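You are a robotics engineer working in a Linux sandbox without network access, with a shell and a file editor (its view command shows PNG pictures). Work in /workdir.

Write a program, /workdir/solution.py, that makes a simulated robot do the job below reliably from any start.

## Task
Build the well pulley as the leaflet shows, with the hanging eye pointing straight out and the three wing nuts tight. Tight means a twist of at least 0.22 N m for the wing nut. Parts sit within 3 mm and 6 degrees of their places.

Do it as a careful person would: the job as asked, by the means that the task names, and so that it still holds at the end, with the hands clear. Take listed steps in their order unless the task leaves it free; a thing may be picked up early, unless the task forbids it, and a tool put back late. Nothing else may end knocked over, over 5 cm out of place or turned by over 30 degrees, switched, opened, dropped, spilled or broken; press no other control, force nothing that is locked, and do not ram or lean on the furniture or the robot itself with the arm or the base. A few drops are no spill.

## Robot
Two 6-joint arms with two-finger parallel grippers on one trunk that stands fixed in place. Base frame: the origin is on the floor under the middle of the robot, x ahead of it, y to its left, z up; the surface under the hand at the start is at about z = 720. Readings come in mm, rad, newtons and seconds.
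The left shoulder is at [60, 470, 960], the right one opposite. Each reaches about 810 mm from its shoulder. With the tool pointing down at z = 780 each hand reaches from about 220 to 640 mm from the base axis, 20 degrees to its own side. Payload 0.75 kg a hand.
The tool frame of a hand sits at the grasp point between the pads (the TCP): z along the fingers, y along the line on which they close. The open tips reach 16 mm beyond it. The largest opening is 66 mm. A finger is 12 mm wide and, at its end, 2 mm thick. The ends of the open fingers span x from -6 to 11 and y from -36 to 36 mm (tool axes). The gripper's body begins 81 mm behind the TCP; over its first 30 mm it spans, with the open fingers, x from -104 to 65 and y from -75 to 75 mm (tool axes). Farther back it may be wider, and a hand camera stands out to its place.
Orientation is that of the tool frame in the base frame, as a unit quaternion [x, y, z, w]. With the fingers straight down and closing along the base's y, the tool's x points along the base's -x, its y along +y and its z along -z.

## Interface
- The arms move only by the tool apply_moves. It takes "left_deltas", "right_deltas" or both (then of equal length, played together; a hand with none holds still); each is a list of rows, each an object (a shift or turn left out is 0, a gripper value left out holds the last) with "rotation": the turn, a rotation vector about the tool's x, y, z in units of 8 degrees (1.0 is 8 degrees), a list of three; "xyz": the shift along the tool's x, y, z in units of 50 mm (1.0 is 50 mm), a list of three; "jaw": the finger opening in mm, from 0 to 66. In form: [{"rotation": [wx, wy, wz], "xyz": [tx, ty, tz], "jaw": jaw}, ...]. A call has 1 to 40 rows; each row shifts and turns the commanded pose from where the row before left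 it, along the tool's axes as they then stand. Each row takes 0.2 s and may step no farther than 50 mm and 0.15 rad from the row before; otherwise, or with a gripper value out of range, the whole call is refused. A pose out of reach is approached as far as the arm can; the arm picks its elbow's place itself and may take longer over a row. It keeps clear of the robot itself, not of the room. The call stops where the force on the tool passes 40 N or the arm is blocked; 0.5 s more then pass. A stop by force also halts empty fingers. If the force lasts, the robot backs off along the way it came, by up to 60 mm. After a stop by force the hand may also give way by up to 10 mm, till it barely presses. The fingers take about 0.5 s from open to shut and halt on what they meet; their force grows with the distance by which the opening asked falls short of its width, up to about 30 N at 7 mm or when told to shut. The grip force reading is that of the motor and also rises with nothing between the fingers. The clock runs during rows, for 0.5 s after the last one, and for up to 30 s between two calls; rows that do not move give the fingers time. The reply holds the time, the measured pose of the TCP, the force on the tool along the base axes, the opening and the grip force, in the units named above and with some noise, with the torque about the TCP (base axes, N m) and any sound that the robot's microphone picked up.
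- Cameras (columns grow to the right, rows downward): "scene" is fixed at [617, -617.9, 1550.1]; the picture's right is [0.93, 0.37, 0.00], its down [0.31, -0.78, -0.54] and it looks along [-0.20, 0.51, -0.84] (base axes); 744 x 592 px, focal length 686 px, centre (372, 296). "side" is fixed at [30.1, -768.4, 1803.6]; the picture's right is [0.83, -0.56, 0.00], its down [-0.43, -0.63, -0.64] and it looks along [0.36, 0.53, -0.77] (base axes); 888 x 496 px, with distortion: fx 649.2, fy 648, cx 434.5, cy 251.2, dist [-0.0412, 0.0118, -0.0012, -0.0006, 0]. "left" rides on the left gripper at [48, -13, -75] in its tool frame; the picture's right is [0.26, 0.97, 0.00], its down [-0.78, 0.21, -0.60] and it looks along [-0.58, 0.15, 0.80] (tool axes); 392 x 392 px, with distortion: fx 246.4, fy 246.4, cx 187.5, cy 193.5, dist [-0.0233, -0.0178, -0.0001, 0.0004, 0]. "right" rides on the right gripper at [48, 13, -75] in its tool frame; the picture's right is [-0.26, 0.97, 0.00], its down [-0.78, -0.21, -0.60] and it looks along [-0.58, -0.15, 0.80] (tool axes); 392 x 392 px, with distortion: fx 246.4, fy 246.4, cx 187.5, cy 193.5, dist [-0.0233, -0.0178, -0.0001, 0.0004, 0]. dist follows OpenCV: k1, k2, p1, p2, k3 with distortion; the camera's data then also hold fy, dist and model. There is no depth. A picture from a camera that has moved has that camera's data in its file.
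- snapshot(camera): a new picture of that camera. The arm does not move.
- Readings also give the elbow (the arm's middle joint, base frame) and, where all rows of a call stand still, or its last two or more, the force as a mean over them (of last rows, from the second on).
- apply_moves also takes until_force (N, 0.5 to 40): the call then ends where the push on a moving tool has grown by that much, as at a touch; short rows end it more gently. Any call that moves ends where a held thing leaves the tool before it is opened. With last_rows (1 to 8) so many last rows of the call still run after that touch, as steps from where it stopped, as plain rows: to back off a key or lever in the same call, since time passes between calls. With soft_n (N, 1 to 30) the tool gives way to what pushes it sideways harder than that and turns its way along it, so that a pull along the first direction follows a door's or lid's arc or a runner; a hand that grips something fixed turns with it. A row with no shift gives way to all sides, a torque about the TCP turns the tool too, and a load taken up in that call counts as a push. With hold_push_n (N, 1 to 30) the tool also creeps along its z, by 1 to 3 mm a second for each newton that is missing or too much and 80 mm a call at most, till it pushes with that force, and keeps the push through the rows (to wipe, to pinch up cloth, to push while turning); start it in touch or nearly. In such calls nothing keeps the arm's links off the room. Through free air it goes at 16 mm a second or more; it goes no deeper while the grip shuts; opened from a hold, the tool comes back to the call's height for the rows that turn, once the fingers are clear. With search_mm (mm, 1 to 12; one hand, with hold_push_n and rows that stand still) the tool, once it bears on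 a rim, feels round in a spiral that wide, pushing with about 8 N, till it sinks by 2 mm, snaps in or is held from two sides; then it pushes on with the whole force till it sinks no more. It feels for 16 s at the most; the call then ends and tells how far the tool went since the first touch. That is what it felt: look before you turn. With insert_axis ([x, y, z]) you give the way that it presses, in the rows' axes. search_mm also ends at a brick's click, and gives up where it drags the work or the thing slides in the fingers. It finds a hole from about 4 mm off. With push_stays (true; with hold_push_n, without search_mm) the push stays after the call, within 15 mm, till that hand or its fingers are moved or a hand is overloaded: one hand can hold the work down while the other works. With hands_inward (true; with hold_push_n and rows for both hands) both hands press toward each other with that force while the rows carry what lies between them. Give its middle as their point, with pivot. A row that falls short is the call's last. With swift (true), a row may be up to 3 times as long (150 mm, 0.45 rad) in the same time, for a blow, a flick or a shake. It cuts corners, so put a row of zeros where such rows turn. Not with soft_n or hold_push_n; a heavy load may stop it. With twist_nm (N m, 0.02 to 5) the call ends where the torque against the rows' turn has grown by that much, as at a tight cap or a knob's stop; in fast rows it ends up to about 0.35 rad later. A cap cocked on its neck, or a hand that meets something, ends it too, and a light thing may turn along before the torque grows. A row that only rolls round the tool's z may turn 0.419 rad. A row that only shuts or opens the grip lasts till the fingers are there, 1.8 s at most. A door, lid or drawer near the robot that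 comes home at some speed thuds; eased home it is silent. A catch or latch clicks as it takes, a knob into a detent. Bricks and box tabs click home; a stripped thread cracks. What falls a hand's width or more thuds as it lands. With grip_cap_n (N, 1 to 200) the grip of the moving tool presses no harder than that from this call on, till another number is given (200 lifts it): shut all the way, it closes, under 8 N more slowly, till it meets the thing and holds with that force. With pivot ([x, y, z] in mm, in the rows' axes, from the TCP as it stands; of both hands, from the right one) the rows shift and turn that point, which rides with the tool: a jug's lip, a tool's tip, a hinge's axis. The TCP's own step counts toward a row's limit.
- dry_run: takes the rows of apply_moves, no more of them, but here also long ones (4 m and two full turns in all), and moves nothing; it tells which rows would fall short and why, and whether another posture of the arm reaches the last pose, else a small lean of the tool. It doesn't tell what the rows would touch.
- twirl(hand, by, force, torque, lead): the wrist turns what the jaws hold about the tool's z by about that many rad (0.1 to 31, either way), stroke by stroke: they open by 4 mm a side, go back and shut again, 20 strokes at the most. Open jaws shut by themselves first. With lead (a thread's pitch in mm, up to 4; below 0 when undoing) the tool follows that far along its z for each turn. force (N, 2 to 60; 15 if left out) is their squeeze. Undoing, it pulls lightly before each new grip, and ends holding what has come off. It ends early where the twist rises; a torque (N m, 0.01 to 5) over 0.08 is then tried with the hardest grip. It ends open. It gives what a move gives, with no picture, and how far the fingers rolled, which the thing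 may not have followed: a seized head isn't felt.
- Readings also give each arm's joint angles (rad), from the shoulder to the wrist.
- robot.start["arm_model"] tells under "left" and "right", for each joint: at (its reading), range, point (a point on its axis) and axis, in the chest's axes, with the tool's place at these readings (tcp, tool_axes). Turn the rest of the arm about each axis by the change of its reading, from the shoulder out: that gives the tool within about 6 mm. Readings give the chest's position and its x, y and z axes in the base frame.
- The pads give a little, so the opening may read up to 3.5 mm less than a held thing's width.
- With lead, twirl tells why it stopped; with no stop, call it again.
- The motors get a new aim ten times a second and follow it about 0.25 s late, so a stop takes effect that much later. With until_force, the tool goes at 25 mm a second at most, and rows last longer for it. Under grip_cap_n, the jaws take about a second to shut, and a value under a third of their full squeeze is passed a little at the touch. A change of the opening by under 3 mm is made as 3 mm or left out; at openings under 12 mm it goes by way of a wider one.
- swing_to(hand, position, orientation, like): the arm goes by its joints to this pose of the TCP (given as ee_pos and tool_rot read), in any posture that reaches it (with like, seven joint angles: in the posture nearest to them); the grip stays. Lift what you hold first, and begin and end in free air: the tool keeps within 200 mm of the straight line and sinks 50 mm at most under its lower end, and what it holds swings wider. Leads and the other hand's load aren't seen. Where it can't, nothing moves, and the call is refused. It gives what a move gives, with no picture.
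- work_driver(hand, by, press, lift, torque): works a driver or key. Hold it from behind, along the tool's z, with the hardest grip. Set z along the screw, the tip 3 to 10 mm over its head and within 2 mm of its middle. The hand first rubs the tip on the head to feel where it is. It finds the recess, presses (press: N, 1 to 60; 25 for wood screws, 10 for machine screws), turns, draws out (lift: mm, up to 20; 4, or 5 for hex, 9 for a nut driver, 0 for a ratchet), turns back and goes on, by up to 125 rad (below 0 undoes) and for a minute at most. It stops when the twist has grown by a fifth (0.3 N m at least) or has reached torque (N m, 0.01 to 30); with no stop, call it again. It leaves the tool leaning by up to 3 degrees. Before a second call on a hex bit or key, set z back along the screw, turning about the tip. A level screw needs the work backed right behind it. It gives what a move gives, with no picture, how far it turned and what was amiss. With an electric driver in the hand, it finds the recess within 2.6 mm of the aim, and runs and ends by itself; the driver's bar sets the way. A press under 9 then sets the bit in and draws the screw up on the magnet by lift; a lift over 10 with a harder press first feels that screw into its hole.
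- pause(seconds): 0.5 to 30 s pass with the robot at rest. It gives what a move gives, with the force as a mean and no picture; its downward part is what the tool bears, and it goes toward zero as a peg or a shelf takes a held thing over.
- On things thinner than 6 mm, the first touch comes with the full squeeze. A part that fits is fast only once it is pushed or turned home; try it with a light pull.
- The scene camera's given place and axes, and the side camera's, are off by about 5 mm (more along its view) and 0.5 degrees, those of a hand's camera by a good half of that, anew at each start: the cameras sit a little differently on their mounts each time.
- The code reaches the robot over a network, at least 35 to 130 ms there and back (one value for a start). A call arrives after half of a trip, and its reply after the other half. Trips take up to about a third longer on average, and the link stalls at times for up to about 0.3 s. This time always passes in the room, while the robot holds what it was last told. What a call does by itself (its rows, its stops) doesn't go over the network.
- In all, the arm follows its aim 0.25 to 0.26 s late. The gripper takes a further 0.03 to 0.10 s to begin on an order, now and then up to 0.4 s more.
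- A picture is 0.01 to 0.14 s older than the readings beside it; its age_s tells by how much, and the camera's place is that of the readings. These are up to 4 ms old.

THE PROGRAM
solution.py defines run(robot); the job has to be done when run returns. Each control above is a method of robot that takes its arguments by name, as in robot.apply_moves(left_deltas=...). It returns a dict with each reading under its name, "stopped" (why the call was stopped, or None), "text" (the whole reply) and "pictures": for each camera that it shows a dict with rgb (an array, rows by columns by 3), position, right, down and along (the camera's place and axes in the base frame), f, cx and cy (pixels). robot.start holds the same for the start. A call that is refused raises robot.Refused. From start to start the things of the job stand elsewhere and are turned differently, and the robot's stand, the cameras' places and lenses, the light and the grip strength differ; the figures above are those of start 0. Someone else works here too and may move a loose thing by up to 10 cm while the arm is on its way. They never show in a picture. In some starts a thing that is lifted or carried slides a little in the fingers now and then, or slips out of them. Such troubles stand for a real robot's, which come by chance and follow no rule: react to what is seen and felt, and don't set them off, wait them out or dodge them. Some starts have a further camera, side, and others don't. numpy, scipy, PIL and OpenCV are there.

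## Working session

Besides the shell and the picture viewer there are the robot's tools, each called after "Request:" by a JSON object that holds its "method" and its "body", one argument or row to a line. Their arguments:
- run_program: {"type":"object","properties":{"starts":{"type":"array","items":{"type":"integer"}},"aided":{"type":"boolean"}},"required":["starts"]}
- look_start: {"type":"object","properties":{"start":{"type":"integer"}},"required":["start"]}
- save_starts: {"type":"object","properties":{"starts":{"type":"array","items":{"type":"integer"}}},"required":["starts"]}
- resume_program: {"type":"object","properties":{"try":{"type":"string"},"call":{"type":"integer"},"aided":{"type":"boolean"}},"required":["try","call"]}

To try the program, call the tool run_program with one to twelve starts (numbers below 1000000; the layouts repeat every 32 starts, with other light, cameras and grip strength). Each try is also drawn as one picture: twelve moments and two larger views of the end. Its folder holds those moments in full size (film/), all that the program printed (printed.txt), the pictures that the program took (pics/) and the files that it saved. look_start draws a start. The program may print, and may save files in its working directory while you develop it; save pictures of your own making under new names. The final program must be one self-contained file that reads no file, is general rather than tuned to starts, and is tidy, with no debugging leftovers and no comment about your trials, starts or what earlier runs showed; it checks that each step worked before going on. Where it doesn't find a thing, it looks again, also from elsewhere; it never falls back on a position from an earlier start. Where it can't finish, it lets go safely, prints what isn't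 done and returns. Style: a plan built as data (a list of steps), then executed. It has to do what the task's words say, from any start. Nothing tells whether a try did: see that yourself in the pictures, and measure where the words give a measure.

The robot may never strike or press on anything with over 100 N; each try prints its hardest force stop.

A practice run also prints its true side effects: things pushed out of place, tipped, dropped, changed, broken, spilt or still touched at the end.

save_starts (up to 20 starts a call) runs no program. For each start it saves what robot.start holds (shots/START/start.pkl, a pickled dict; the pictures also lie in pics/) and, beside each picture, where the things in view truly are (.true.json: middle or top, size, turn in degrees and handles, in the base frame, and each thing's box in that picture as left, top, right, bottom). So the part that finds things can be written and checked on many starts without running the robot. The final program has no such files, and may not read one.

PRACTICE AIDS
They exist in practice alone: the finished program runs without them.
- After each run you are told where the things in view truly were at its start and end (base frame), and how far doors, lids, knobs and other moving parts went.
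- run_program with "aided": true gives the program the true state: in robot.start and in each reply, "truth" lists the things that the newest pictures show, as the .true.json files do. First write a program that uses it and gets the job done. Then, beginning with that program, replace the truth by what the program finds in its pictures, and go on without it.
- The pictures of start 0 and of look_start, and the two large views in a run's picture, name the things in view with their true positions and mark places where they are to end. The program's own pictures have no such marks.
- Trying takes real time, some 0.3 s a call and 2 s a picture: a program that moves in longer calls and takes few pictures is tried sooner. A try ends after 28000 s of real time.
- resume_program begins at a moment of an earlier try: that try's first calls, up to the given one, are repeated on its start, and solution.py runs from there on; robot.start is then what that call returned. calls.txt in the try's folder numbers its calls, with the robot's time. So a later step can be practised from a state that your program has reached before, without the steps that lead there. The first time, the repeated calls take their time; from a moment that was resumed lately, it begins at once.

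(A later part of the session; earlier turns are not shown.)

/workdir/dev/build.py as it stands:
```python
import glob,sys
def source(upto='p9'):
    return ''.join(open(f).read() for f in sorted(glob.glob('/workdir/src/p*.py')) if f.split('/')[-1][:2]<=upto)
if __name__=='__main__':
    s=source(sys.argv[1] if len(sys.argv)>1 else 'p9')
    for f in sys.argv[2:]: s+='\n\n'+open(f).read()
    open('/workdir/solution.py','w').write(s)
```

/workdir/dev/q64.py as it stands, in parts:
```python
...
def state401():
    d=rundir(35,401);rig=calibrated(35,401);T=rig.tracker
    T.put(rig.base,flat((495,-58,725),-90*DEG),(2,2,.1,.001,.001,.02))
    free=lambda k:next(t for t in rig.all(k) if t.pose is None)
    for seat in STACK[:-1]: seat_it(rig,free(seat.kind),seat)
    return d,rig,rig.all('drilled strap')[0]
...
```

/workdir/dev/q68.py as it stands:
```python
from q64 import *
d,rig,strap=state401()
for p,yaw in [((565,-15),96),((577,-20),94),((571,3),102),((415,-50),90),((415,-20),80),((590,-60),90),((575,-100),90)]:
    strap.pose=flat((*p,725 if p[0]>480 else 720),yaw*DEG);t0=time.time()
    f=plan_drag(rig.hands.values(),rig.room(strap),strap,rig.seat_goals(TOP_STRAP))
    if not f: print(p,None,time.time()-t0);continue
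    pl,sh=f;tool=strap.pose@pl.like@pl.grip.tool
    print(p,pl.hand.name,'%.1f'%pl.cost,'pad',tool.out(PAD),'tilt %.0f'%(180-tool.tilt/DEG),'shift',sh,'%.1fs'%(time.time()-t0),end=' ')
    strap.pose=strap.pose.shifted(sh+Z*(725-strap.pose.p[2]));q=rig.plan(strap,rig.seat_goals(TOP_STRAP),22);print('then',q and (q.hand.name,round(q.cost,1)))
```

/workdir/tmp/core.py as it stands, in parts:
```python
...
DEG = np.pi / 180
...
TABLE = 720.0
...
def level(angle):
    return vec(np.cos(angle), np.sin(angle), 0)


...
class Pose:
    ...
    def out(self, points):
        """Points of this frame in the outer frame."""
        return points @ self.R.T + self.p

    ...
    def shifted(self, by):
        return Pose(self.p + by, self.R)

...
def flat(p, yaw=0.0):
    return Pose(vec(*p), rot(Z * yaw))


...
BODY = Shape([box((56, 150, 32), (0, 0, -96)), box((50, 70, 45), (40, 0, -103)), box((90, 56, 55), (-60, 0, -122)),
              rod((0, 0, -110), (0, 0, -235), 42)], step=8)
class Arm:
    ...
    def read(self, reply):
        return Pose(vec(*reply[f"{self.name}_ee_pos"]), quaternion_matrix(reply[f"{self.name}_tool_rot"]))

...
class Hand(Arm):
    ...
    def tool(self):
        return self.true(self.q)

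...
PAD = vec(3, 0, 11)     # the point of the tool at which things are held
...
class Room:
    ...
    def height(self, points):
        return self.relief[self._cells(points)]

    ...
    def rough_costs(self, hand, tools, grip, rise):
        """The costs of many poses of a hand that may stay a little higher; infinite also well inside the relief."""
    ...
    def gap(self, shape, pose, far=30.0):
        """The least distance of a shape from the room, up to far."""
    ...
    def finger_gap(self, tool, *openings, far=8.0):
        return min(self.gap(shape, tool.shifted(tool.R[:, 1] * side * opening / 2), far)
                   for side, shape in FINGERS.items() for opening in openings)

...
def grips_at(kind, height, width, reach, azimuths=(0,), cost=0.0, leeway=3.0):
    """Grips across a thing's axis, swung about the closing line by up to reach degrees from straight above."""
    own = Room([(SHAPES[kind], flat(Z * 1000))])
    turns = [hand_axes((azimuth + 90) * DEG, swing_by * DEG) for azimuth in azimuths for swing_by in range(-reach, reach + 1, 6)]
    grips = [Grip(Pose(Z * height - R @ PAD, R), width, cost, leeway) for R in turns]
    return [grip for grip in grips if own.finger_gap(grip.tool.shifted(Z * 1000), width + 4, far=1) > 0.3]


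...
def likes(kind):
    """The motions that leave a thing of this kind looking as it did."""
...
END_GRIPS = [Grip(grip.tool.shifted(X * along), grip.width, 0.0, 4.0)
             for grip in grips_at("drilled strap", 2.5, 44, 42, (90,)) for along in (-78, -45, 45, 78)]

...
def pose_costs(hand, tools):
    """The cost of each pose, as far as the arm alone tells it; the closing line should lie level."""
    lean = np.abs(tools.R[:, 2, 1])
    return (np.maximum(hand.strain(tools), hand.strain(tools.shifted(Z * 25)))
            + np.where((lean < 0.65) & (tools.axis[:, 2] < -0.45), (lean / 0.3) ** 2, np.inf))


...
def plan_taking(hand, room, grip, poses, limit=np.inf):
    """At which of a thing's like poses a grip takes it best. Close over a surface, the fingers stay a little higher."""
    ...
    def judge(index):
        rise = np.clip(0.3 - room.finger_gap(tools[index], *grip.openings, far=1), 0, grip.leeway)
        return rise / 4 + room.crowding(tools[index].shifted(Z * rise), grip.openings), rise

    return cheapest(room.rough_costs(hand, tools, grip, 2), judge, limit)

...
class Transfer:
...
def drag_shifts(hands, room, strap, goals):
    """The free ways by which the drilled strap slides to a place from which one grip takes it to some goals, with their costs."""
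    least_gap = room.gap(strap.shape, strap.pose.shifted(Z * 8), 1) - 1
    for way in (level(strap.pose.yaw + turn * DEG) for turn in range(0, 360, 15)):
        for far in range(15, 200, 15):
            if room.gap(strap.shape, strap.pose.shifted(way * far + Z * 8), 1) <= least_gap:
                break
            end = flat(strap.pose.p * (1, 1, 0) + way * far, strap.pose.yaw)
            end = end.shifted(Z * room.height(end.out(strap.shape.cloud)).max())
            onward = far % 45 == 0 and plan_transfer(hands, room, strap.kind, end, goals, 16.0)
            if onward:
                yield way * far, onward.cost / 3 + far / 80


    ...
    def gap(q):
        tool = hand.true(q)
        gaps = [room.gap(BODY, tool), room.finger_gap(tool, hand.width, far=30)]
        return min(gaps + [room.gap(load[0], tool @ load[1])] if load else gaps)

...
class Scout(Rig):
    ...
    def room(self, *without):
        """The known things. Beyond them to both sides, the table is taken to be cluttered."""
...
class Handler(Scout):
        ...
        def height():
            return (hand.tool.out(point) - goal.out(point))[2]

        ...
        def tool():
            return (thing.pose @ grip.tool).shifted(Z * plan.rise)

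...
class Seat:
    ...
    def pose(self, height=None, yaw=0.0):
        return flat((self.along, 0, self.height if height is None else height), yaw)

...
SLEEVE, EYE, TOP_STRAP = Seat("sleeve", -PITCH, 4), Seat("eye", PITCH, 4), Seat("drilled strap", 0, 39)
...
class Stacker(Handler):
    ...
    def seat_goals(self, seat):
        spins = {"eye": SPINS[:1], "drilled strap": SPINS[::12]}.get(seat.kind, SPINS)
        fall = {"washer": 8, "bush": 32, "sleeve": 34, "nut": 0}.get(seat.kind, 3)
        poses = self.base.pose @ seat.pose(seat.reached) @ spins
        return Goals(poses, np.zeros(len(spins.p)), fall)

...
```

```bash
cd /workdir; python3 - <<'E'
import re
p='src/p5_planning.py';s=open(p).read()
old=s[s.index("    least_gap = room.gap(strap.shape, strap.pose.shifted(Z * 8), 1) - 1"):s.index("            onward = far % 45")]
new='''    least_gap = room.gap(strap.shape, strap.pose.shifted(Z * 5.8), 1) - 1
    for way in (level(strap.pose.yaw + turn * DEG) for turn in range(0, 360, 15)):
        for far in range(15, 200, 15):
            if room.gap(strap.shape, strap.pose.shifted(way * far + Z * 5.8), 1) <= least_gap:
                break
            end = flat(strap.pose.p * (1, 1, 0) + way * far, strap.pose.yaw)
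            ground = room.height(end.out(strap.shape.cloud))
            end = end.shifted(Z * ground[ground < TABLE + 9].max(initial=TABLE))
'''
s=s.replace(old,new);open(p,'w').write(s)
E
cat src/p*.py > tmp/core.py; cd dev; cat > q71.py <<'E'
from q64 import *
d,rig,strap=state401();G=rig.seat_goals(TOP_STRAP)
for p,yaw in [((565,-15),96),((577,-20),94)]:
  strap.pose=flat((*p,725),yaw*DEG);room=rig.room(strap);t0=time.time()
  ways=list(drag_shifts(rig.hands.values(),room,strap,G));print(p,[(w[0][:2].astype(int),round(w[1],1)) for w in ways],time.time()-t0)
  alike=likes(strap.kind)
  for h in rig.hands.values():
    for g in END_GRIPS:
      tools=strap.pose@alike@g.tool
      pc=pose_costs(h,tools);rc=room.rough_costs(h,tools,g,2)
      t=plan_taking(h,room,g,strap.pose@alike)
      if np.isfinite(pc).any():
        i=np.argmin(pc)
        print(h.name,g.tool.out(PAD).round(),round(np.arcsin(-g.tool.R[2,0])/DEG),pc.round(1),rc.round(1),'fg %.1f'%room.finger_gap(tools[i],*g.openings,far=1),'body %.1f'%room.gap(BODY,tools[i].shifted(Z*4)),t and (round(t.cost,1),t.index,round(t.rise,1)))
E
timeout 500 python3 q71.py
```

```text
(565, -15) [(array([-14, 134]), np.float64(2.7)), (array([-32,  84]), np.float64(2.1)), (array([-48, 126]), np.float64(2.6)), (array([  14, -134]), np.float64(2.0)), (array([  18, -179]), np.float64(3.4)), (array([ 21, 133]), np.float64(2.7)), (array([ 28, 177]), np.float64(3.5))] 0.5309233665466309
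left [-78.   0.   2.] -42 [inf 0.9 inf inf] [inf 0.9 inf inf] fg -1.7 body 8.6 None
left [-78.   0.   2.] -36 [inf 0.7 inf inf] [inf 0.7 inf inf] fg -1.8 body 24.4 None
left [-78.   0.   2.] -30 [inf 0.6 inf inf] [inf 0.6 inf inf] fg -2.1 body 30.0 None
left [-78.   0.   2.] -24 [inf 8.9 inf inf] [inf 7.2 inf inf] fg -2.4 body 30.0 None
left [78.  0.  2.] 30 [0.6 inf inf inf] [0.6 inf inf inf] fg -1.9 body 30.0 None
left [78.  0.  2.] 36 [0.6 inf inf inf] [0.6 inf inf inf] fg -1.7 body 30.0 None
left [78.  0.  2.] 42 [0.9 inf inf inf] [0.9 inf inf inf] fg -2.0 body 29.0 None
(577, -20) [(array([ -9, 134]), np.float64(2.7)), (array([-12, 179]), np.float64(3.4)), (array([-43, 127]), np.float64(2.7)), (array([-50,  74]), np.float64(2.1))] 0.35937047004699707
```

```bash
cd /workdir; python3 - <<'E'
p='src/p5_planning.py';s=open(p).read()
old='''        rise = np.clip(0.3 - room.finger_gap(tools[index], *grip.openings, far=1), 0, grip.leeway)
        return rise'''
new='''        rise = np.clip(0.3 - room.finger_gap(tools[index], *grip.openings, far=1), 0, grip.leeway)
        if rise > 1.5:
            rise = np.clip(rise + 0.3 - room.finger_gap(tools[index].shifted(Z * rise), *grip.openings, far=1), rise, grip.leeway)
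        return rise'''
assert old in s;s=s.replace(old,new)
s=s.replace('grips_at("drilled strap", 2.5, 44, 42, (90,)) for along','grips_at("drilled strap", 2.5, 44, 60, (90,)) for along')
open(p,'w').write(s)
E
cat src/p*.py > tmp/core.py; cd dev; timeout 500 python3 q71.py; timeout 300 python3 q68.py; cat q54.py | head -60; grep -n "PITCH\b.*=" ../src/p1*.py ../src/p3*.py | head -3
```

```text
(565, -15) [(array([-9, 89]), np.float64(2.5)), (array([-14, 134]), np.float64(2.7)), (array([-32,  84]), np.float64(2.1)), (array([-48, 126]), np.float64(2.6)), (array([  14, -134]), np.float64(2.0)), (array([  18, -179]), np.float64(2.8)), (array([14, 88]), np.float64(3.0)), (array([ 21, 133]), np.float64(2.7)), (array([ 28, 177]), np.float64(3.5))] 0.6016747951507568
left [-78.   0.   3.] -60 [inf 3.1 inf inf] [inf inf inf inf] fg -2.5 body -29.3 None
left [-78.   0.   2.] -54 [inf 1.4 inf inf] [inf inf inf inf] fg -2.3 body -13.9 None
left [-78.   0.   2.] -48 [inf 1.1 inf inf] [inf inf inf inf] fg -2.0 body -1.8 None
left [-78.   0.   2.] -42 [inf 0.9 inf inf] [inf 0.9 inf inf] fg -1.7 body 8.6 (np.float64(2.9), np.int64(1), np.float64(4.0))
left [-78.   0.   2.] -36 [inf 0.7 inf inf] [inf 0.7 inf inf] fg -1.8 body 24.4 (np.float64(2.0), np.int64(1), np.float64(4.0))
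left [-78.   0.   2.] -30 [inf 0.6 inf inf] [inf 0.6 inf inf] fg -2.1 body 30.0 (np.float64(1.9), np.int64(1), np.float64(4.0))
left [-78.   0.   2.] -24 [inf 8.9 inf inf] [inf 7.2 inf inf] fg -2.4 body 30.0 (np.float64(8.5), np.int64(1), np.float64(4.0))
left [78.  0.  2.] 30 [0.6 inf inf inf] [0.6 inf inf inf] fg -1.9 body 30.0 (np.float64(1.9), np.int64(0), np.float64(4.0))
left [78.  0.  2.] 36 [0.6 inf inf inf] [0.6 inf inf inf] fg -1.7 body 30.0 (np.float64(2.0), np.int64(0), np.float64(4.0))
left [78.  0.  2.] 42 [0.9 inf inf inf] [0.9 inf inf inf] fg -2.0 body 29.0 None
left [78.  0.  2.] 48 [1.2 inf inf inf] [1.2 inf inf inf] fg -2.3 body 17.6 None
left [78.  0.  2.] 54 [1.5 inf inf inf] [1.5 inf inf inf] fg -2.4 body 6.1 (np.float64(3.8), np.int64(0), np.float64(4.0))
left [78.  0.  2.] 60 [1.9 inf inf inf] [1.9 inf inf inf] fg -2.1 body -3.7 None
(577, -20) [(array([-6, 89]), np.float64(2.5)), (array([ -9, 134]), np.float64(2.7)), (array([-12, 179]), np.float64(3.4)), (array([-29,  85]), np.float64(2.5)), (array([-43, 127]), np.float64(2.7)), (array([-50,  74]), np.float64(2.1)), (array([-17, -88]), np.float64(2.1))] 0.37904882431030273
(565, -15) left 4.6 pad [556.8  62.6 727.5] tilt 30 shift [-32.3  84.    0. ] 0.9s then ('left', np.float64(4.0))
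(577, -20) None 0.3995053768157959
(571, 3) left 3.8 pad [554.8  79.3 727.5] tilt 24 shift [-9.4 44.   0. ] 1.0s then ('left', np.float64(4.1))
(415, -50) left 2.0 pad [415.   28.  722.5] tilt 0 shift [-11.6  43.5   0. ] 4.9s then ('right', np.float64(0.2))
(415, -20) right 2.1 pad [401.5 -96.8 722.5] tilt 0 shift [-19.  -40.8   0. ] 4.7s then ('right', np.float64(0.6))
(590, -60) right 3.7 pad [ 590.  -138.   727.5] tilt 30 shift [-23.3 -86.9   0. ] 0.8s then ('right', np.float64(1.6))
(575, -100) right 2.7 pad [ 575.  -178.   727.5] tilt 6 shift [-22.5 -39.    0. ] 1.0s then ('right', np.float64(1.5))
# offline: plans for the large parts in each layout
from col import *
def scenario(s,seed=0,cls=None):
    T=layout(s);rig=(cls or Builder)(Fake(start_of('/workdir/runs/x_start%d'%s)));rng=np.random.default_rng(seed+100*s)
    for h in rig.hands.values(): h.errors[:16]=rng.normal(size=16)*h.SPREAD[:16]*.8*(seed>0)
    for name,(k,dz) in KIND.items():
        if k in('mat','parts board','wheel board','studded strap','drilled strap','wheel','leaflet') and name in T:
            t=T[name][0];p=vec(*t['centre']);p[2]=t['foot_top_z'][0] if t['tilt']==0 else p[2]-dz
            if k=='leaflet': p=p-rot(Z*t['yaw']*DEG)@Y*96.5
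            yaw=t['yaw']*DEG
            if k=='studded strap' and yaw>0: yaw-=np.pi
            rig.tracker.put(rig.all(k)[0],flat(p,yaw),(1,1,.1,.001,.001,.01))
    if rig.leaflet.pose is None: rig.tracker.put(rig.leaflet,flat((655,-10,TABLE),-90*DEG),(1,1,.1,.001,.001,.01))
    return rig,T
def lay(rig):
    class Stop(Exception): pass
    rig.locate=lambda t:None;rig.take=lambda *a:None;got=[]
    def set_down(hand,thing,goals,*a): raise Stop
    def plan(thing,goals,limit=12.):
        p=Builder.plan(rig,thing,goals,limit)
        if p:
            grip=Grip((thing.pose.inv()@(thing.pose@p.like)@p.grip.tool),p.grip.width)
            got.append(goals.poses[plan_leaving(p.hand,rig.room(thing),grip,goals).index])
        return p
    rig.set_down=set_down;rig.plan=plan
    try: rig.lay_out()
    except Stop: rig.base.pose=got[-1]
    del rig.locate,rig.take,rig.set_down,rig.plan
    return bool(got)
def swing_of(grip): return np.arctan2(grip.tool.R[2,0],np.hypot(*grip.tool.R[:2,0]))/DEG*-1
def tell(rig,t,seat,limit=16.):
    p=rig.plan(t,rig.seat_goals(seat),limit)
    return 'None' if not p else '%s c%.1f sw%+.0f'%(p.hand.name[0],p.cost,swing_of(p.grip))
def seat_it(rig,t,seat): rig.tracker.put(t,seat.pose(),SEATED,rig.base);rig.seated[seat]=t
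if __name__=='__main__':
  print([round(swing_of(g)) for g in GRIPS['drilled strap']])
  for s in (map(int,sys.argv[1:]) if sys.argv[1:] else range(32)):
    out=[]
    for seed in (0,1,2):
        rig,T=scenario(s,seed)
        if any(t.pose is None for t in rig.tracker.things[:7]): print(s,'missing',[t.kind for t in rig.tracker.things[:7] if t.pose is None]);break
        moved=lay(rig)
        if not seed: out.append('%2d mat %s base %s y%.0f %s L%.0f R%.0f'%(s,rig.mat.pose.p[:2].astype(int),rig.base.pose.p[:2].astype(int),rig.base.pose.yaw/DEG,'moved' if moved else 'stays',*[least_tilts(h,rig.stud(WHEEL))/DEG for h in rig.hands.values()]))
        seat_it(rig,rig.all('washer')[0],LOW_WASHER);seat_it(rig,rig.all('bush')[0],BUSH)
        w=tell(rig,rig.all('wheel')[0],WHEEL)
        for t,seat in ((rig.all('wheel')[0],WHEEL),(rig.all('washer')[1],HIGH_WASHER),(rig.all('sleeve')[0],SLEEVE),(rig.all('eye')[0],EYE)): seat_it(rig,t,seat)
        out.append('W %s S %s'%(w,tell(rig,rig.all('drilled strap')[0],TOP_STRAP)))
    print(' | '.join(out),flush=True)
../src/p1_geometry.py:249:PITCH = 75.0          # from stud to stud
../src/p1_geometry.py:291:        lathe([(4, PLATE), (4, STUD_TOP - 1.3), (3.1, STUD_TOP)], (x, 0), 16) for x in (-PITCH, 0, PITCH)], step=2),
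../src/p1_geometry.py:293:        ((x, 0, z), 5, facing) for x in (-PITCH, 0, PITCH) for z, facing in ((PLATE, 1), (0, -1))], step=2),
```

```bash
cd /workdir/dev; (timeout 150 python3 q70.py 17 0 5 > ../tmp/q70.txt 2>&1 &) ; timeout 150 python3 q54.py 0 1 2 3 4 5 6 7 8 9 10 11 12 13 14 15; cat ../tmp/q70.txt
```

```text
[-48, -42, -36, -30, -24, -18, -12, -6, 0, 6, 12, 18]
 0 mat [557 -28] base [499 -37] y-89 moved L23 R10 | W l c0.9 sw+24 S l c2.8 sw-42 | W l c0.9 sw+24 S l c2.9 sw-42 | W l c0.9 sw+24 S l c3.1 sw-42
 1 mat [439 -83] base [397 -83] y-88 moved L17 R0 | W l c0.6 sw+24 S l c0.9 sw-24 | W l c0.6 sw+24 S l c0.9 sw-24 | W l c0.6 sw+24 S l c0.9 sw-24
 2 mat [565 -25] base [507 -33] y-90 moved L23 R12 | W l c0.9 sw+24 S l c1.7 sw-36 | W l c0.9 sw+30 S l c1.6 sw-36 | W l c0.9 sw+30 S l c1.7 sw-36
 3 mat [422 -42] base [422 -42] y-90 stays L12 R0 | W l c0.3 sw+18 S l c0.6 sw-18 | W l c0.3 sw+18 S l c0.6 sw-18 | W l c0.3 sw+18 S l c0.6 sw-18
 4 mat [554 -31] base [496 -39] y-90 moved L22 R9 | W l c0.9 sw+24 S l c2.9 sw-42 | W l c0.9 sw+24 S l c2.9 sw-42 | W l c0.9 sw+24 S l c2.7 sw-42
 5 mat [515 -25] base [457 -33] y-90 moved L15 R4 | W l c0.5 sw+18 S l c0.8 sw-24 | W l c0.5 sw+18 S l c0.8 sw-24 | W l c0.5 sw+18 S l c0.8 sw-24
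 6 mat [441 -82] base [383 -74] y-90 moved L14 R0 | W l c0.3 sw+18 S l c0.7 sw-18 | W l c0.4 sw+18 S l c0.7 sw-18 | W l c0.3 sw+18 S l c0.7 sw-18
 7 mat [533 -90] base [473 -44] y-88 moved L20 R5 | W l c0.7 sw+24 S l c1.2 sw-24 | W l c0.7 sw+24 S l c1.2 sw-24 | W l c0.7 sw+24 S l c1.2 sw-24
 8 mat [515  25] base [457 -15] y-90 moved L12 R7 | W l c0.3 sw+18 S l c0.6 sw-18 | W l c0.4 sw+18 S l c0.8 sw-18 | W l c0.4 sw+18 S l c0.8 sw-18
 9 mat [515  25] base [457 -15] y-90 moved L12 R7 | W l c0.3 sw+18 S l c0.6 sw-18 | W l c0.3 sw+18 S l c0.6 sw-18 | W l c0.4 sw+18 S l c0.7 sw-18
10 mat [465 -75] base [407 -91] y-90 moved L20 R0 | W l c0.7 sw+24 S l c1.1 sw-24 | W l c0.7 sw+24 S l c1.1 sw-24 | W l c0.7 sw+24 S l c1.1 sw-24
11 mat [451 -48] base [451 -48] y-89 stays L17 R1 | W l c0.6 sw+18 S l c1.0 sw-24 | W l c0.6 sw+18 S l c0.9 sw-24 | W l c0.6 sw+18 S l c0.9 sw-24
12 mat [515  75] base [457  27] y-90 moved L5 R14 | W l c0.1 sw+6 S l c0.2 sw+6 | W l c0.1 sw+6 S l c0.2 sw+6 | W l c0.2 sw+6 S l c0.3 sw+6
13 missing ['wheel board']

14 mat [446 -88] base [388 -78] y-91 moved L15 R0 | W l c0.5 sw+18 S l c0.8 sw-18 | W l c0.4 sw+18 S l c0.8 sw-18 | W l c0.4 sw+18 S l c0.8 sw-18
15 mat [465  75] base [407  27] y-90 moved L0 R8 | W l c0.0 sw-0 S l c0.0 sw-0 | W l c0.0 sw-0 S l c0.0 sw-0 | W l c0.0 sw-0 S l c0.0 sw-0
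17 [488 -38] strap [ 75 -24] 77 NONE None 1s
17 [488 -38] strap [-48  78] 62 drag ('left', np.float64(1.0), array([21, 39])) 3s
17 [488 -38] strap [-91  -5] 87 drag ('right', np.float64(2.0), array([ -2, -44])) 5s
```

```bash
cd /workdir; cat tmp/q70.txt; python3 dev/build.py; awk 'length>135{print FILENAME": "FNR": "length}' solution.py; python3 -c "import ast,sys;ast.parse(open('solution.py').read());import solution;print(len(solution.PLAN))"; cp solution.py tmp/solution_036.py; pkill -f q70.py
```

```text
17 [488 -38] strap [ 75 -24] 77 NONE None 1s
17 [488 -38] strap [-48  78] 62 drag ('left', np.float64(1.0), array([21, 39])) 3s
17 [488 -38] strap [-91  -5] 87 drag ('right', np.float64(2.0), array([ -2, -44])) 5s
17 [488 -38] strap [-90  -5] 80 drag ('right', np.float64(2.0), array([ -8, -44])) 5s
0 [499 -37] strap [ 95 119] 91 drag ('left', np.float64(2.2), array([ 0, 44])) 1s
0 [499 -37] strap [105  90] 96 drag ('left', np.float64(2.8), array([-15,  42])) 1s
5 [457 -33] strap [ 97 158] 58 NONE None 1s
Counter({'direct': 13, 'drag': 5, 'NONE': 2, 'relay': 1})
20
```

Request:
{"method": "run_program", "body": {
  "starts": [416,417,418,419,420,421,422,423],
  "aided": false
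}}

```text
start 416: the program ran to its end; ended at 2593 s after 1627 calls; force stops 0; side effects: none; picture: runs/037_start416/film.png
truly, at the start (base frame, mm): studded strap middle [557.0, -28.0, 753.0], turned -89.0 degrees; nylon washer middle [510.0, -290.0, 739.0], turned -90.0 degrees; nylon washer middle [510.0, -348.0, 739.0], turned -90.0 degrees; brass bush middle [422.0, -359.0, 742.0], turned -79.0 degrees; pulley wheel middle [525.0, 200.0, 742.0], turned -145.0 degrees; spacer sleeve middle [440.0, -259.0, 747.0], turned -121.0 degrees; hanging eye middle [580.0, -319.0, 745.0], turned -90.0 degrees; drilled strap middle [507.0, 348.0, 739.0], turned 2.0 degrees; wing nut middle [543.0, -230.0, 735.0], turned 98.0 degrees; wing nut middle [552.0, -397.0, 728.0], turned -124.0 degrees; wing nut middle [426.0, -315.0, 735.0], turned 144.0 degrees; small parts board middle [515.0, -290.0, 732.0], turned -90.0 degrees; rubber work mat middle [557.0, -28.0, 722.0], turned -89.0 degrees; wheel board middle [509.0, 278.0, 729.0], turned -88.0 degrees; leaflet middle [750.0, -10.0, 853.0], turned -90.0 degrees
truly, at the end (base frame, mm): studded strap middle [495.0, -43.0, 753.0], turned -100.0 degrees; nylon washer middle [495.0, -43.0, 762.0], turned -35.0 degrees; nylon washer middle [496.0, -43.0, 731.0], turned -44.0 degrees; brass bush middle [495.0, -43.0, 746.0], turned -130.0 degrees; pulley wheel middle [495.0, -43.0, 746.0], turned -130.0 degrees; spacer sleeve middle [507.0, 30.0, 747.0], turned -161.0 degrees; hanging eye middle [478.0, -143.0, 747.0], turned -98.0 degrees; drilled strap middle [495.0, -42.0, 766.0], turned -100.0 degrees; wing nut middle [508.0, 30.0, 778.0], turned -122.0 degrees; wing nut middle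 [482.0, -116.0, 778.0], turned -55.0 degrees; wing nut middle [495.0, -43.0, 778.0], turned -55.0 degrees; wheel board middle [509.0, 278.0, 729.0], turned -88.0 degrees; small parts board middle [518.0, -290.0, 732.0], turned -90.0 degrees; blue t-shirt middle [563.0, -656.0, 765.0], its own corners (two of the hem, then the upper outer ends) [[663.0, -700.0, 722.0], [630.0, -681.0, 721.0], [660.0, -616.0, 750.0], [660.0, -631.0, 724.0]], the middle of its top edge [505.0, -634.0, 798.0], 12% lying open
Done: find the kit.
Done: lay the studded strap on the mat.
Done: put a washer on the middle stud.
Done: put the bush on the middle stud.
  the hand cannot bring the wheel to its stud as it holds it
Done: put the wheel on the bush.
Done: put the second washer on the middle stud.
Done: put the sleeve on one end stud.
Done: put the eye on the other end stud.
Done: put the drilled strap on the studs.
Done: bring the drilled strap right down.
Done: point the eye straight out.
Done: run a wing nut down over the eye.
Done: run a wing nut down over the wheel.
Done: run a wing nut down over the sleeve.
Done: see that the eye still points straight out.
The nut has taken a twist of 1.15 N m.
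Done: tighten the nut over the eye.
The nut has taken a twist of 1.23 N m.
Done: tighten the nut over the sleeve.
  the right hand finds no free way
Done: take up the slack under the middle nut.
The nut has taken a twist of 0.40 N m.
Done: tighten the nut over the wheel.
Done: check the pulley.

start 417: the program ran to its end; ended at 2590 s after 1535 calls; force stops 0; side effects: none; picture: runs/037_start417/film.png
truly, at the start (base frame, mm): studded strap middle [439.0, -83.0, 753.0], turned -100.0 degrees; nylon washer middle [410.0, -340.0, 739.0], turned -90.0 degrees; nylon washer middle [410.0, -398.0, 739.0], turned -90.0 degrees; brass bush middle [295.0, -377.0, 728.0], turned 105.0 degrees; pulley wheel middle [421.0, 166.0, 742.0], turned -90.0 degrees; spacer sleeve middle [439.0, -283.0, 747.0], turned -172.0 degrees; hanging eye middle [518.0, -406.0, 736.0], turned 156.0 degrees; drilled strap middle [422.0, 281.0, 739.0], turned 0.0 degrees; wing nut middle [331.0, -275.0, 735.0], turned -73.0 degrees; wing nut middle [328.0, -451.0, 726.0], turned -20.0 degrees; wing nut middle [498.0, -331.0, 735.0], turned 159.0 degrees; small parts board middle [415.0, -340.0, 732.0], turned -90.0 degrees; rubber work mat middle [439.0, -83.0, 722.0], turned -100.0 degrees; wheel board middle [422.0, 211.0, 729.0], turned -90.0 degrees; blue t-shirt middle [463.0, -706.0, 765.0], its own corners (two of the hem, then the upper outer ends) [[563.0, -750.0, 722.0], [530.0, -731.0, 721.0], [560.0, -666.0, 750.0], [560.0, -681.0, 724.0]], the middle of its top edge [405.0, -684.0, 798.0], 12% lying open; leaflet middle [650.0, -60.0, 853.0], turned -90.0 degrees
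truly, at the end (base frame, mm): studded strap middle [400.0, -86.0, 753.0], turned -93.0 degrees; nylon washer middle [400.0, -86.0, 731.0], turned 27.0 degrees; nylon washer middle [400.0, -86.0, 762.0], turned 34.0 degrees; brass bush middle [400.0, -86.0, 746.0], turned 148.0 degrees; pulley wheel middle [400.0, -87.0, 746.0], turned -67.0 degrees; spacer sleeve middle [403.0, -12.0, 747.0], turned 165.0 degrees; hanging eye middle [394.0, -188.0, 747.0], turned -93.0 degrees; drilled strap middle [400.0, -85.0, 766.0], turned 87.0 degrees; wing nut middle [400.0, -86.0, 778.0], turned 112.0 degrees; wing nut middle [404.0, -12.0, 778.0], turned -114.0 degrees; wing nut middle [396.0, -160.0, 778.0], turned -137.0 degrees; small parts board middle [418.0, -340.0, 732.0], turned -90.0 degrees; wheel board middle [421.0, 211.0, 729.0], turned -90.0 degrees; low wooden stool middle [613.0, 550.0, 790.0], turned -93.0 degrees; blue t-shirt middle [463.0, -706.0, 765.0], its own corners (two of the hem, then the upper outer ends) [[563.0, -750.0, 722.0], [530.0, -731.0, 721.0], [560.0, -666.0, 750.0], [560.0, -681.0, 724.0]], the middle of its top edge [405.0, -684.0, 798.0], 12% lying open
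Done: find the kit.
Done: lay the studded strap on the mat.
Done: put a washer on the middle stud.
Done: put the bush on the middle stud.
Done: put the wheel on the bush.
Done: put the second washer on the middle stud.
Done: put the sleeve on one end stud.
Done: put the eye on the other end stud.
Done: put the drilled strap on the studs.
Done: bring the drilled strap right down.
Done: point the eye straight out.
  the right hand finds no free way
Done: run a wing nut down over the eye.
Done: run a wing nut down over the wheel.
  the right hand finds no free way
  the right hand finds no free way
  the right hand finds no free way
  the right hand finds no free way
  the right hand finds no free way
  the right hand finds no free way
Done: run a wing nut down over the sleeve.
Done: see that the eye still points straight out.
The nut has taken a twist of 1.19 N m.
Done: tighten the nut over the eye.
The nut has taken a twist of 1.25 N m.
Done: tighten the nut over the sleeve.
  the right hand finds no free way
Done: take up the slack under the middle nut.
The nut has taken a twist of 0.43 N m.
Done: tighten the nut over the wheel.
Done: check the pulley.

start 418: the program ran to its end; ended at 3759 s after 2319 calls; force stops 0; side effects: none; picture: runs/037_start418/film.png
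truly, at the start (base frame, mm): studded strap middle [565.0, -25.0, 753.0], turned -90.0 degrees; nylon washer middle [510.0, -290.0, 739.0], turned -90.0 degrees; nylon washer middle [510.0, -348.0, 739.0], turned -90.0 degrees; brass bush middle [635.0, -219.0, 728.0], turned -91.0 degrees; pulley wheel middle [536.0, 215.0, 742.0], turned -161.0 degrees; spacer sleeve middle [638.0, -265.0, 728.0], turned -93.0 degrees; hanging eye middle [594.0, -400.0, 733.0], turned 176.0 degrees; drilled strap middle [493.0, 327.0, 739.0], turned 10.0 degrees; wing nut middle [407.0, -227.0, 730.0], turned -85.0 degrees; wing nut middle [609.0, -320.0, 735.0], turned -105.0 degrees; wing nut middle [489.0, -401.0, 726.0], turned -17.0 degrees; small parts board middle [515.0, -290.0, 732.0], turned -90.0 degrees; blue t-shirt middle [563.0, -656.0, 765.0], its own corners (two of the hem, then the upper outer ends) [[663.0, -700.0, 722.0], [630.0, -681.0, 721.0], [660.0, -616.0, 750.0], [660.0, -631.0, 724.0]], the middle of its top edge [505.0, -634.0, 798.0], 12% lying open; rubber work mat middle [565.0, -25.0, 722.0], turned -90.0 degrees
truly, at the end (base frame, mm): studded strap middle [517.0, -12.0, 753.0], turned -98.0 degrees; nylon washer middle [517.0, -13.0, 731.0], turned -43.0 degrees; nylon washer middle [517.0, -13.0, 762.0], turned -42.0 degrees; brass bush middle [517.0, -12.0, 746.0], turned 41.0 degrees; pulley wheel middle [517.0, -13.0, 746.0], turned -140.0 degrees; spacer sleeve middle [527.0, 62.0, 747.0], turned 96.0 degrees; hanging eye middle [505.0, -113.0, 747.0], turned -95.0 degrees; drilled strap middle [518.0, -12.0, 766.0], turned 82.0 degrees; wing nut middle [527.0, 61.0, 778.0], turned 48.0 degrees; wing nut middle [507.0, -86.0,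 778.0], turned -97.0 degrees; wing nut middle [517.0, -12.0, 778.0], turned -39.0 degrees; small parts board middle [515.0, -290.0, 732.0], turned -90.0 degrees; wheel board middle [505.0, 258.0, 729.0], turned -80.0 degrees; blue t-shirt middle [563.0, -656.0, 765.0], its own corners (two of the hem, then the upper outer ends) [[663.0, -700.0, 722.0], [630.0, -681.0, 721.0], [660.0, -616.0, 750.0], [660.0, -631.0, 724.0]], the middle of its top edge [505.0, -634.0, 798.0], 12% lying open
Done: find the kit.
Done: lay the studded strap on the mat.
Done: put a washer on the middle stud.
Done: put the bush on the middle stud.
Done: put the wheel on the bush.
Done: put the second washer on the middle stud.
Done: put the sleeve on one end stud.
Done: put the eye on the other end stud.
Done: put the drilled strap on the studs.
Done: bring the drilled strap right down.
Done: point the eye straight out.
Done: run a wing nut down over the eye.
Done: run a wing nut down over the wheel.
  no grip takes the nut to its stud
Done: run a wing nut down over the sleeve.
Done: see that the eye still points straight out.
The nut has taken a twist of 1.26 N m.
Done: tighten the nut over the eye.
The nut has taken a twist of 1.29 N m.
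Done: tighten the nut over the sleeve.
  the right hand finds no free way
Done: take up the slack under the middle nut.
  the right hand did not get there: stopped in row 2 (right hand): the held thing left the tool; the commanded pose is now the measured one
The nut has taken a twist of 0.40 N m.
Done: tighten the nut over the wheel.
Done: check the pulley.

start 419: the program ran to its end; ended at 2801 s after 1751 calls; force stops 0; side effects: none; picture: runs/037_start419/film.png
truly, at the start (base frame, mm): studded strap middle [422.0, -42.0, 753.0], turned -90.0 degrees; nylon washer middle [410.0, -290.0, 739.0], turned -90.0 degrees; nylon washer middle [410.0, -348.0, 739.0], turned -90.0 degrees; brass bush middle [311.0, -229.0, 742.0], turned -142.0 degrees; pulley wheel middle [428.0, 240.0, 742.0], turned 96.0 degrees; spacer sleeve middle [356.0, -245.0, 747.0], turned -4.0 degrees; hanging eye middle [480.0, -319.0, 745.0], turned -90.0 degrees; drilled strap middle [397.0, 351.0, 739.0], turned 3.0 degrees; wing nut middle [537.0, -236.0, 726.0], turned 99.0 degrees; wing nut middle [343.0, -290.0, 739.0], turned -90.0 degrees; wing nut middle [343.0, -348.0, 739.0], turned -90.0 degrees; small parts board middle [415.0, -290.0, 732.0], turned -90.0 degrees; rubber work mat middle [422.0, -42.0, 722.0], turned -90.0 degrees; leaflet middle [650.0, -10.0, 853.0], turned -90.0 degrees; blue t-shirt middle [463.0, -656.0, 765.0], its own corners (two of the hem, then the upper outer ends) [[563.0, -700.0, 722.0], [530.0, -681.0, 721.0], [560.0, -616.0, 750.0], [560.0, -631.0, 724.0]], the middle of its top edge [405.0, -634.0, 798.0], 12% lying open; wheel board middle [401.0, 281.0, 729.0], turned -87.0 degrees
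truly, at the end (base frame, mm): studded strap middle [426.0, -45.0, 753.0], turned -104.0 degrees; nylon washer middle [426.0, -45.0, 731.0], turned -155.0 degrees; nylon washer middle [427.0, -45.0, 762.0], turned 62.0 degrees; brass bush middle [427.0, -45.0, 746.0], turned -118.0 degrees; pulley wheel middle [427.0, -45.0, 746.0], turned 123.0 degrees; spacer sleeve middle [444.0, 27.0, 747.0], turned 72.0 degrees; hanging eye middle [401.0, -143.0, 747.0], turned -105.0 degrees; drilled strap middle [426.0, -45.0, 766.0], turned 75.0 degrees; wing nut middle [445.0, 27.0, 778.0], turned 112.0 degrees; wing nut middle [408.0, -117.0, 778.0], turned 136.0 degrees; wing nut middle [426.0, -45.0, 778.0], turned 73.0 degrees; wheel board middle [401.0, 281.0, 729.0], turned -87.0 degrees; small parts board middle [414.0, -290.0, 732.0], turned -90.0 degrees; blue t-shirt middle [463.0, -656.0, 765.0], its own corners (two of the hem, then the upper outer ends) [[563.0, -700.0, 722.0], [530.0, -681.0, 721.0], [560.0, -616.0, 750.0], [560.0, -631.0, 724.0]], the middle of its top edge [405.0, -634.0, 798.0], 12% lying open; low wooden stool middle [613.0, 600.0, 790.0], turned -93.0 degrees
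Done: find the kit.
Done: lay the studded strap on the mat.
Done: put a washer on the middle stud.
Done: put the bush on the middle stud.
Done: put the wheel on the bush.
Done: put the second washer on the middle stud.
Done: put the sleeve on one end stud.
  the right hand did not get there: stopped in row 12 (right hand): the held thing left the tool; the commanded pose is now the measured one
Done: put the eye on the other end stud.
  the left hand did not get there: stopped in row 12 (left hand): the held thing left the tool; the commanded pose is now the measured one
  the pulley is nowhere to be seen
  the fingers shut to 18.2 mm on the drilled strap
  no grip takes the drilled strap to its stud
Done: put the drilled strap on the studs.
Done: bring the drilled strap right down.
Done: point the eye straight out.
Done: run a wing nut down over the eye.
Done: run a wing nut down over the wheel.
Done: run a wing nut down over the sleeve.
Done: see that the eye still points straight out.
The nut has taken a twist of 1.18 N m.
Done: tighten the nut over the eye.
The nut has taken a twist of 1.29 N m.
Done: tighten the nut over the sleeve.
  the right hand finds no free way
Done: take up the slack under the middle nut.
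The nut has taken a twist of 0.39 N m.
Done: tighten the nut over the wheel.
Done: check the pulley.

start 420: the program ran to its end; ended at 3848 s after 2544 calls; force stops 0; side effects: none; picture: runs/037_start420/film.png
truly, at the start (base frame, mm): studded strap middle [554.0, -31.0, 753.0], turned -90.0 degrees; nylon washer middle [510.0, -290.0, 739.0], turned -90.0 degrees; nylon washer middle [510.0, -348.0, 739.0], turned -90.0 degrees; brass bush middle [399.0, -178.0, 728.0], turned 25.0 degrees; pulley wheel middle [531.0, 212.0, 742.0], turned -90.0 degrees; spacer sleeve middle [595.0, -250.0, 747.0], turned -110.0 degrees; hanging eye middle [580.0, -319.0, 745.0], turned -90.0 degrees; drilled strap middle [531.0, 327.0, 739.0], turned 0.0 degrees; wing nut middle [454.0, -219.0, 735.0], turned -163.0 degrees; wing nut middle [443.0, -290.0, 739.0], turned -90.0 degrees; wing nut middle [443.0, -348.0, 739.0], turned -90.0 degrees; small parts board middle [515.0, -290.0, 732.0], turned -90.0 degrees; blue t-shirt middle [563.0, -656.0, 765.0], its own corners (two of the hem, then the upper outer ends) [[663.0, -700.0, 722.0], [630.0, -681.0, 721.0], [660.0, -616.0, 750.0], [660.0, -631.0, 724.0]], the middle of its top edge [505.0, -634.0, 798.0], 12% lying open; rubber work mat middle [554.0, -31.0, 722.0], turned -90.0 degrees
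truly, at the end (base frame, mm): studded strap middle [518.0, -72.0, 753.0], turned -99.0 degrees; nylon washer middle [518.0, -72.0, 762.0], turned -38.0 degrees; nylon washer middle [517.0, -71.0, 731.0], turned -40.0 degrees; brass bush middle [518.0, -72.0, 746.0], turned -133.0 degrees; pulley wheel middle [518.0, -72.0, 746.0], turned -70.0 degrees; spacer sleeve middle [529.0, 2.0, 747.0], turned -116.0 degrees; hanging eye middle [502.0, -172.0, 747.0], turned -99.0 degrees; drilled strap middle [518.0, -72.0, 766.0], turned -99.0 degrees; wing nut middle [518.0, -72.0, 778.0], turned 106.0 degrees; wing nut middle [506.0, -145.0, 778.0], turned 143.0 degrees; wing nut middle [529.0, 1.0, 778.0], turned -89.0 degrees; small parts board middle [513.0, -291.0, 732.0], turned -90.0 degrees; wheel board middle [529.0, 258.0, 729.0], turned -90.0 degrees; blue t-shirt middle [563.0, -656.0, 765.0], its own corners (two of the hem, then the upper outer ends) [[663.0, -700.0, 722.0], [630.0, -681.0, 721.0], [660.0, -616.0, 750.0], [660.0, -631.0, 724.0]], the middle of its top edge [505.0, -634.0, 798.0], 12% lying open
Done: find the kit.
Done: lay the studded strap on the mat.
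Done: put a washer on the middle stud.
Done: put the bush on the middle stud.
  the wheel is not seen on its seat
Done: put the wheel on the bush.
Done: put the second washer on the middle stud.
Done: put the sleeve on one end stud.
Done: put the eye on the other end stud.
  the left hand did not get there: stopped in row 9 (left hand): the held thing left the tool; the commanded pose is now the measured one
Done: put the drilled strap on the studs.
Done: bring the drilled strap right down.
Done: point the eye straight out.
Done: run a wing nut down over the eye.
  the nut does not go on to its stud
Done: run a wing nut down over the wheel.
  the nut has swivelled too far in the fingers
Done: run a wing nut down over the sleeve.
Done: see that the eye still points straight out.
The nut has taken a twist of 1.49 N m.
Done: tighten the nut over the eye.
  the fingers shut to 0.0 mm on the nut's hub
  the fingers met something on their way to the nut
  the fingers shut to 0.0 mm on the nut's hub
  the fingers shut to 11.9 mm on the nut's hub
  the fingers met something on their way to the nut
  the fingers met something on their way to the nut
  the fingers met something on their way to the nut
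  the fingers met something on their way to the nut
  the fingers met something on their way to the nut
Not done: tighten the nut over the sleeve; take up the slack under the middle nut; tighten the nut over the wheel; check the pulley.

start 421: the program ran to its end; ended at 2467 s after 1512 calls; force stops 0; side effects: none; picture: runs/037_start421/film.png
truly, at the start (base frame, mm): studded strap middle [515.0, -25.0, 753.0], turned -90.0 degrees; nylon washer middle [453.0, -288.0, 739.0], turned -85.0 degrees; nylon washer middle [459.0, -345.0, 739.0], turned -85.0 degrees; brass bush middle [425.0, -245.0, 742.0], turned -108.0 degrees; pulley wheel middle [472.0, 234.0, 742.0], turned -88.0 degrees; spacer sleeve middle [476.0, -202.0, 747.0], turned 20.0 degrees; hanging eye middle [526.0, -310.0, 745.0], turned -85.0 degrees; drilled strap middle [468.0, 349.0, 739.0], turned 2.0 degrees; wing nut middle [399.0, -197.0, 730.0], turned -172.0 degrees; wing nut middle [387.0, -294.0, 739.0], turned -85.0 degrees; wing nut middle [392.0, -351.0, 739.0], turned -85.0 degrees; rubber work mat middle [515.0, -25.0, 722.0], turned -90.0 degrees; small parts board middle [458.0, -287.0, 732.0], turned -85.0 degrees; leaflet middle [700.0, -10.0, 853.0], turned -90.0 degrees; wheel board middle [470.0, 279.0, 729.0], turned -88.0 degrees; blue t-shirt middle [513.0, -656.0, 765.0], its own corners (two of the hem, then the upper outer ends) [[613.0, -700.0, 722.0], [580.0, -681.0, 721.0], [610.0, -616.0, 750.0], [610.0, -631.0, 724.0]], the middle of its top edge [455.0, -634.0, 798.0], 12% lying open
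truly, at the end (base frame, mm): studded strap middle [455.0, -40.0, 753.0], turned -105.0 degrees; nylon washer middle [455.0, -40.0, 731.0], turned -58.0 degrees; nylon washer middle [455.0, -40.0, 762.0], turned -75.0 degrees; brass bush middle [455.0, -40.0, 746.0], turned -32.0 degrees; pulley wheel middle [456.0, -40.0, 746.0], turned 177.0 degrees; spacer sleeve middle [474.0, 31.0, 747.0], turned 1.0 degrees; hanging eye middle [428.0, -138.0, 747.0], turned -106.0 degrees; drilled strap middle [456.0, -40.0, 766.0], turned 75.0 degrees; wing nut middle [474.0, 31.0, 778.0], turned -37.0 degrees; wing nut middle [455.0, -40.0, 778.0], turned 156.0 degrees; wing nut middle [436.0, -112.0, 778.0], turned 91.0 degrees; small parts board middle [456.0, -288.0, 732.0], turned -85.0 degrees; wheel board middle [470.0, 279.0, 729.0], turned -88.0 degrees; blue t-shirt middle [513.0, -656.0, 765.0], its own corners (two of the hem, then the upper outer ends) [[613.0, -700.0, 722.0], [580.0, -681.0, 721.0], [610.0, -616.0, 750.0], [610.0, -631.0, 724.0]], the middle of its top edge [455.0, -634.0, 798.0], 12% lying open
Done: find the kit.
Done: lay the studded strap on the mat.
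Done: put a washer on the middle stud.
Done: put the bush on the middle stud.
Done: put the wheel on the bush.
Done: put the second washer on the middle stud.
Done: put the sleeve on one end stud.
Done: put the eye on the other end stud.
Done: put the drilled strap on the studs.
Done: bring the drilled strap right down.
Done: point the eye straight out.
Done: run a wing nut down over the eye.
Done: run a wing nut down over the wheel.
  the right hand did not get there: stopped in row 3 (right hand): the held thing left the tool; the commanded pose is now the measured one
  no grip takes the nut to its stud
Done: run a wing nut down over the sleeve.
Done: see that the eye still points straight out.
The nut has taken a twist of 1.21 N m.
Done: tighten the nut over the eye.
The nut has taken a twist of 1.29 N m.
Done: tighten the nut over the sleeve.
  the right hand finds no free way
Done: take up the slack under the middle nut.
The nut has taken a twist of 0.41 N m.
Done: tighten the nut over the wheel.
Done: check the pulley.

start 422: the program ran to its end; ended at 2334 s after 1401 calls; force stops 0; side effects: none; picture: runs/037_start422/film.png
truly, at the start (base frame, mm): studded strap middle [441.0, -82.0, 753.0], turned -90.0 degrees; nylon washer middle [392.0, -344.0, 739.0], turned -87.0 degrees; nylon washer middle [395.0, -402.0, 739.0], turned -87.0 degrees; brass bush middle [529.0, -293.0, 733.0], turned -158.0 degrees; pulley wheel middle [422.0, 135.0, 742.0], turned 76.0 degrees; spacer sleeve middle [344.0, -236.0, 728.0], turned -177.0 degrees; hanging eye middle [498.0, -430.0, 733.0], turned 29.0 degrees; drilled strap middle [429.0, 288.0, 739.0], turned -5.0 degrees; wing nut middle [303.0, -250.0, 728.0], turned -84.0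 degrees; wing nut middle [325.0, -348.0, 739.0], turned -87.0 degrees; wing nut middle [328.0, -406.0, 739.0], turned -87.0 degrees; small parts board middle [397.0, -344.0, 732.0], turned -87.0 degrees; rubber work mat middle [441.0, -82.0, 722.0], turned -90.0 degrees; wheel board middle [423.0, 217.0, 729.0], turned -95.0 degrees; leaflet middle [650.0, -60.0, 853.0], turned -90.0 degrees; blue t-shirt middle [463.0, -706.0, 765.0], its own corners (two of the hem, then the upper outer ends) [[563.0, -750.0, 722.0], [530.0, -731.0, 721.0], [560.0, -666.0, 750.0], [560.0, -681.0, 724.0]], the middle of its top edge [405.0, -684.0, 798.0], 12% lying open
truly, at the end (base frame, mm): studded strap middle [384.0, -73.0, 753.0], turned -96.0 degrees; nylon washer middle [384.0, -73.0, 762.0], turned -12.0 degrees; nylon washer middle [385.0, -73.0, 731.0], turned -20.0 degrees; brass bush middle [384.0, -73.0, 746.0], turned -128.0 degrees; pulley wheel middle [384.0, -73.0, 746.0], turned 114.0 degrees; spacer sleeve middle [392.0, 1.0, 747.0], turned 71.0 degrees; hanging eye middle [374.0, -174.0, 747.0], turned -95.0 degrees; drilled strap middle [385.0, -73.0, 766.0], turned 84.0 degrees; wing nut middle [392.0, 1.0, 778.0], turned 47.0 degrees; wing nut middle [377.0, -146.0, 778.0], turned -170.0 degrees; wing nut middle [384.0, -73.0, 778.0], turned -161.0 degrees; small parts board middle [397.0, -343.0, 732.0], turned -87.0 degrees; wheel board middle [423.0, 217.0, 729.0], turned -95.0 degrees; low wooden stool middle [613.0, 550.0, 790.0], turned -93.0 degrees; blue t-shirt middle [463.0, -706.0, 765.0], its own corners (two of the hem, then the upper outer ends) [[563.0, -750.0, 722.0], [530.0, -731.0, 721.0], [560.0, -666.0, 750.0], [560.0, -681.0, 724.0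]], the middle of its top edge [405.0, -684.0, 798.0], 12% lying open
Done: find the kit.
Done: lay the studded strap on the mat.
Done: put a washer on the middle stud.
Done: put the bush on the middle stud.
Done: put the wheel on the bush.
Done: put the second washer on the middle stud.
Done: put the sleeve on one end stud.
Done: put the eye on the other end stud.
Done: put the drilled strap on the studs.
Done: bring the drilled strap right down.
Done: point the eye straight out.
Done: run a wing nut down over the eye.
Done: run a wing nut down over the wheel.
Done: run a wing nut down over the sleeve.
Done: see that the eye still points straight out.
The nut has taken a twist of 1.26 N m.
Done: tighten the nut over the eye.
The nut has taken a twist of 1.42 N m.
Done: tighten the nut over the sleeve.
  the right hand finds no free way
Done: take up the slack under the middle nut.
The nut has taken a twist of 0.43 N m.
Done: tighten the nut over the wheel.
Done: check the pulley.

start 423: the program ran to its end; ended at 2512 s after 1743 calls; force stops 0; side effects: none; picture: runs/037_start423/film.png
truly, at the start (base frame, mm): studded strap middle [533.0, -90.0, 753.0], turned -88.0 degrees; nylon washer middle [510.0, -340.0, 739.0], turned -90.0 degrees; nylon washer middle [510.0, -398.0, 739.0], turned -90.0 degrees; brass bush middle [496.0, -296.0, 742.0], turned -37.0 degrees; pulley wheel middle [523.0, 184.0, 742.0], turned 82.0 degrees; spacer sleeve middle [549.0, -270.0, 747.0], turned -38.0 degrees; hanging eye middle [605.0, -401.0, 736.0], turned 152.0 degrees; drilled strap middle [506.0, 292.0, 739.0], turned -4.0 degrees; wing nut middle [622.0, -290.0, 733.0], turned 12.0 degrees; wing nut middle [443.0, -340.0, 739.0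], turned -90.0 degrees; wing nut middle [443.0, -398.0, 739.0], turned -90.0 degrees; small parts board middle [515.0, -340.0, 732.0], turned -90.0 degrees; rubber work mat middle [533.0, -90.0, 722.0], turned -88.0 degrees
truly, at the end (base frame, mm): studded strap middle [489.0, -35.0, 753.0], turned -107.0 degrees; nylon washer middle [489.0, -36.0, 731.0], turned -36.0 degrees; nylon washer middle [489.0, -35.0, 762.0], turned -57.0 degrees; brass bush middle [490.0, -35.0, 746.0], turned -4.0 degrees; pulley wheel middle [489.0, -35.0, 746.0], turned 86.0 degrees; spacer sleeve middle [511.0, 35.0, 747.0], turned -67.0 degrees; hanging eye middle [459.0, -132.0, 747.0], turned -107.0 degrees; drilled strap middle [489.0, -34.0, 766.0], turned -107.0 degrees; wing nut middle [511.0, 36.0, 778.0], turned -58.0 degrees; wing nut middle [467.0, -106.0, 778.0], turned 89.0 degrees; wing nut middle [489.0, -35.0, 778.0], turned 142.0 degrees; small parts board middle [516.0, -340.0, 732.0], turned -91.0 degrees; wheel board middle [501.0, 222.0, 729.0], turned -94.0 degrees
Done: find the kit.
Done: lay the studded strap on the mat.
Done: put a washer on the middle stud.
Done: put the bush on the middle stud.
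Done: put the wheel on the bush.
Done: put the second washer on the middle stud.
Done: put the sleeve on one end stud.
Done: put the eye on the other end stud.
Done: put the drilled strap on the studs.
Done: bring the drilled strap right down.
Done: point the eye straight out.
Done: run a wing nut down over the eye.
Done: run a wing nut down over the wheel.
  no grip takes the nut to its stud
Done: run a wing nut down over the sleeve.
Done: see that the eye still points straight out.
The nut has taken a twist of 1.46 N m.
Done: tighten the nut over the eye.
The nut has taken a twist of 1.27 N m.
Done: tighten the nut over the sleeve.
  the right hand finds no free way
Done: take up the slack under the middle nut.
The nut has taken a twist of 0.40 N m.
Done: tighten the nut over the wheel.
Done: check the pulley.
```

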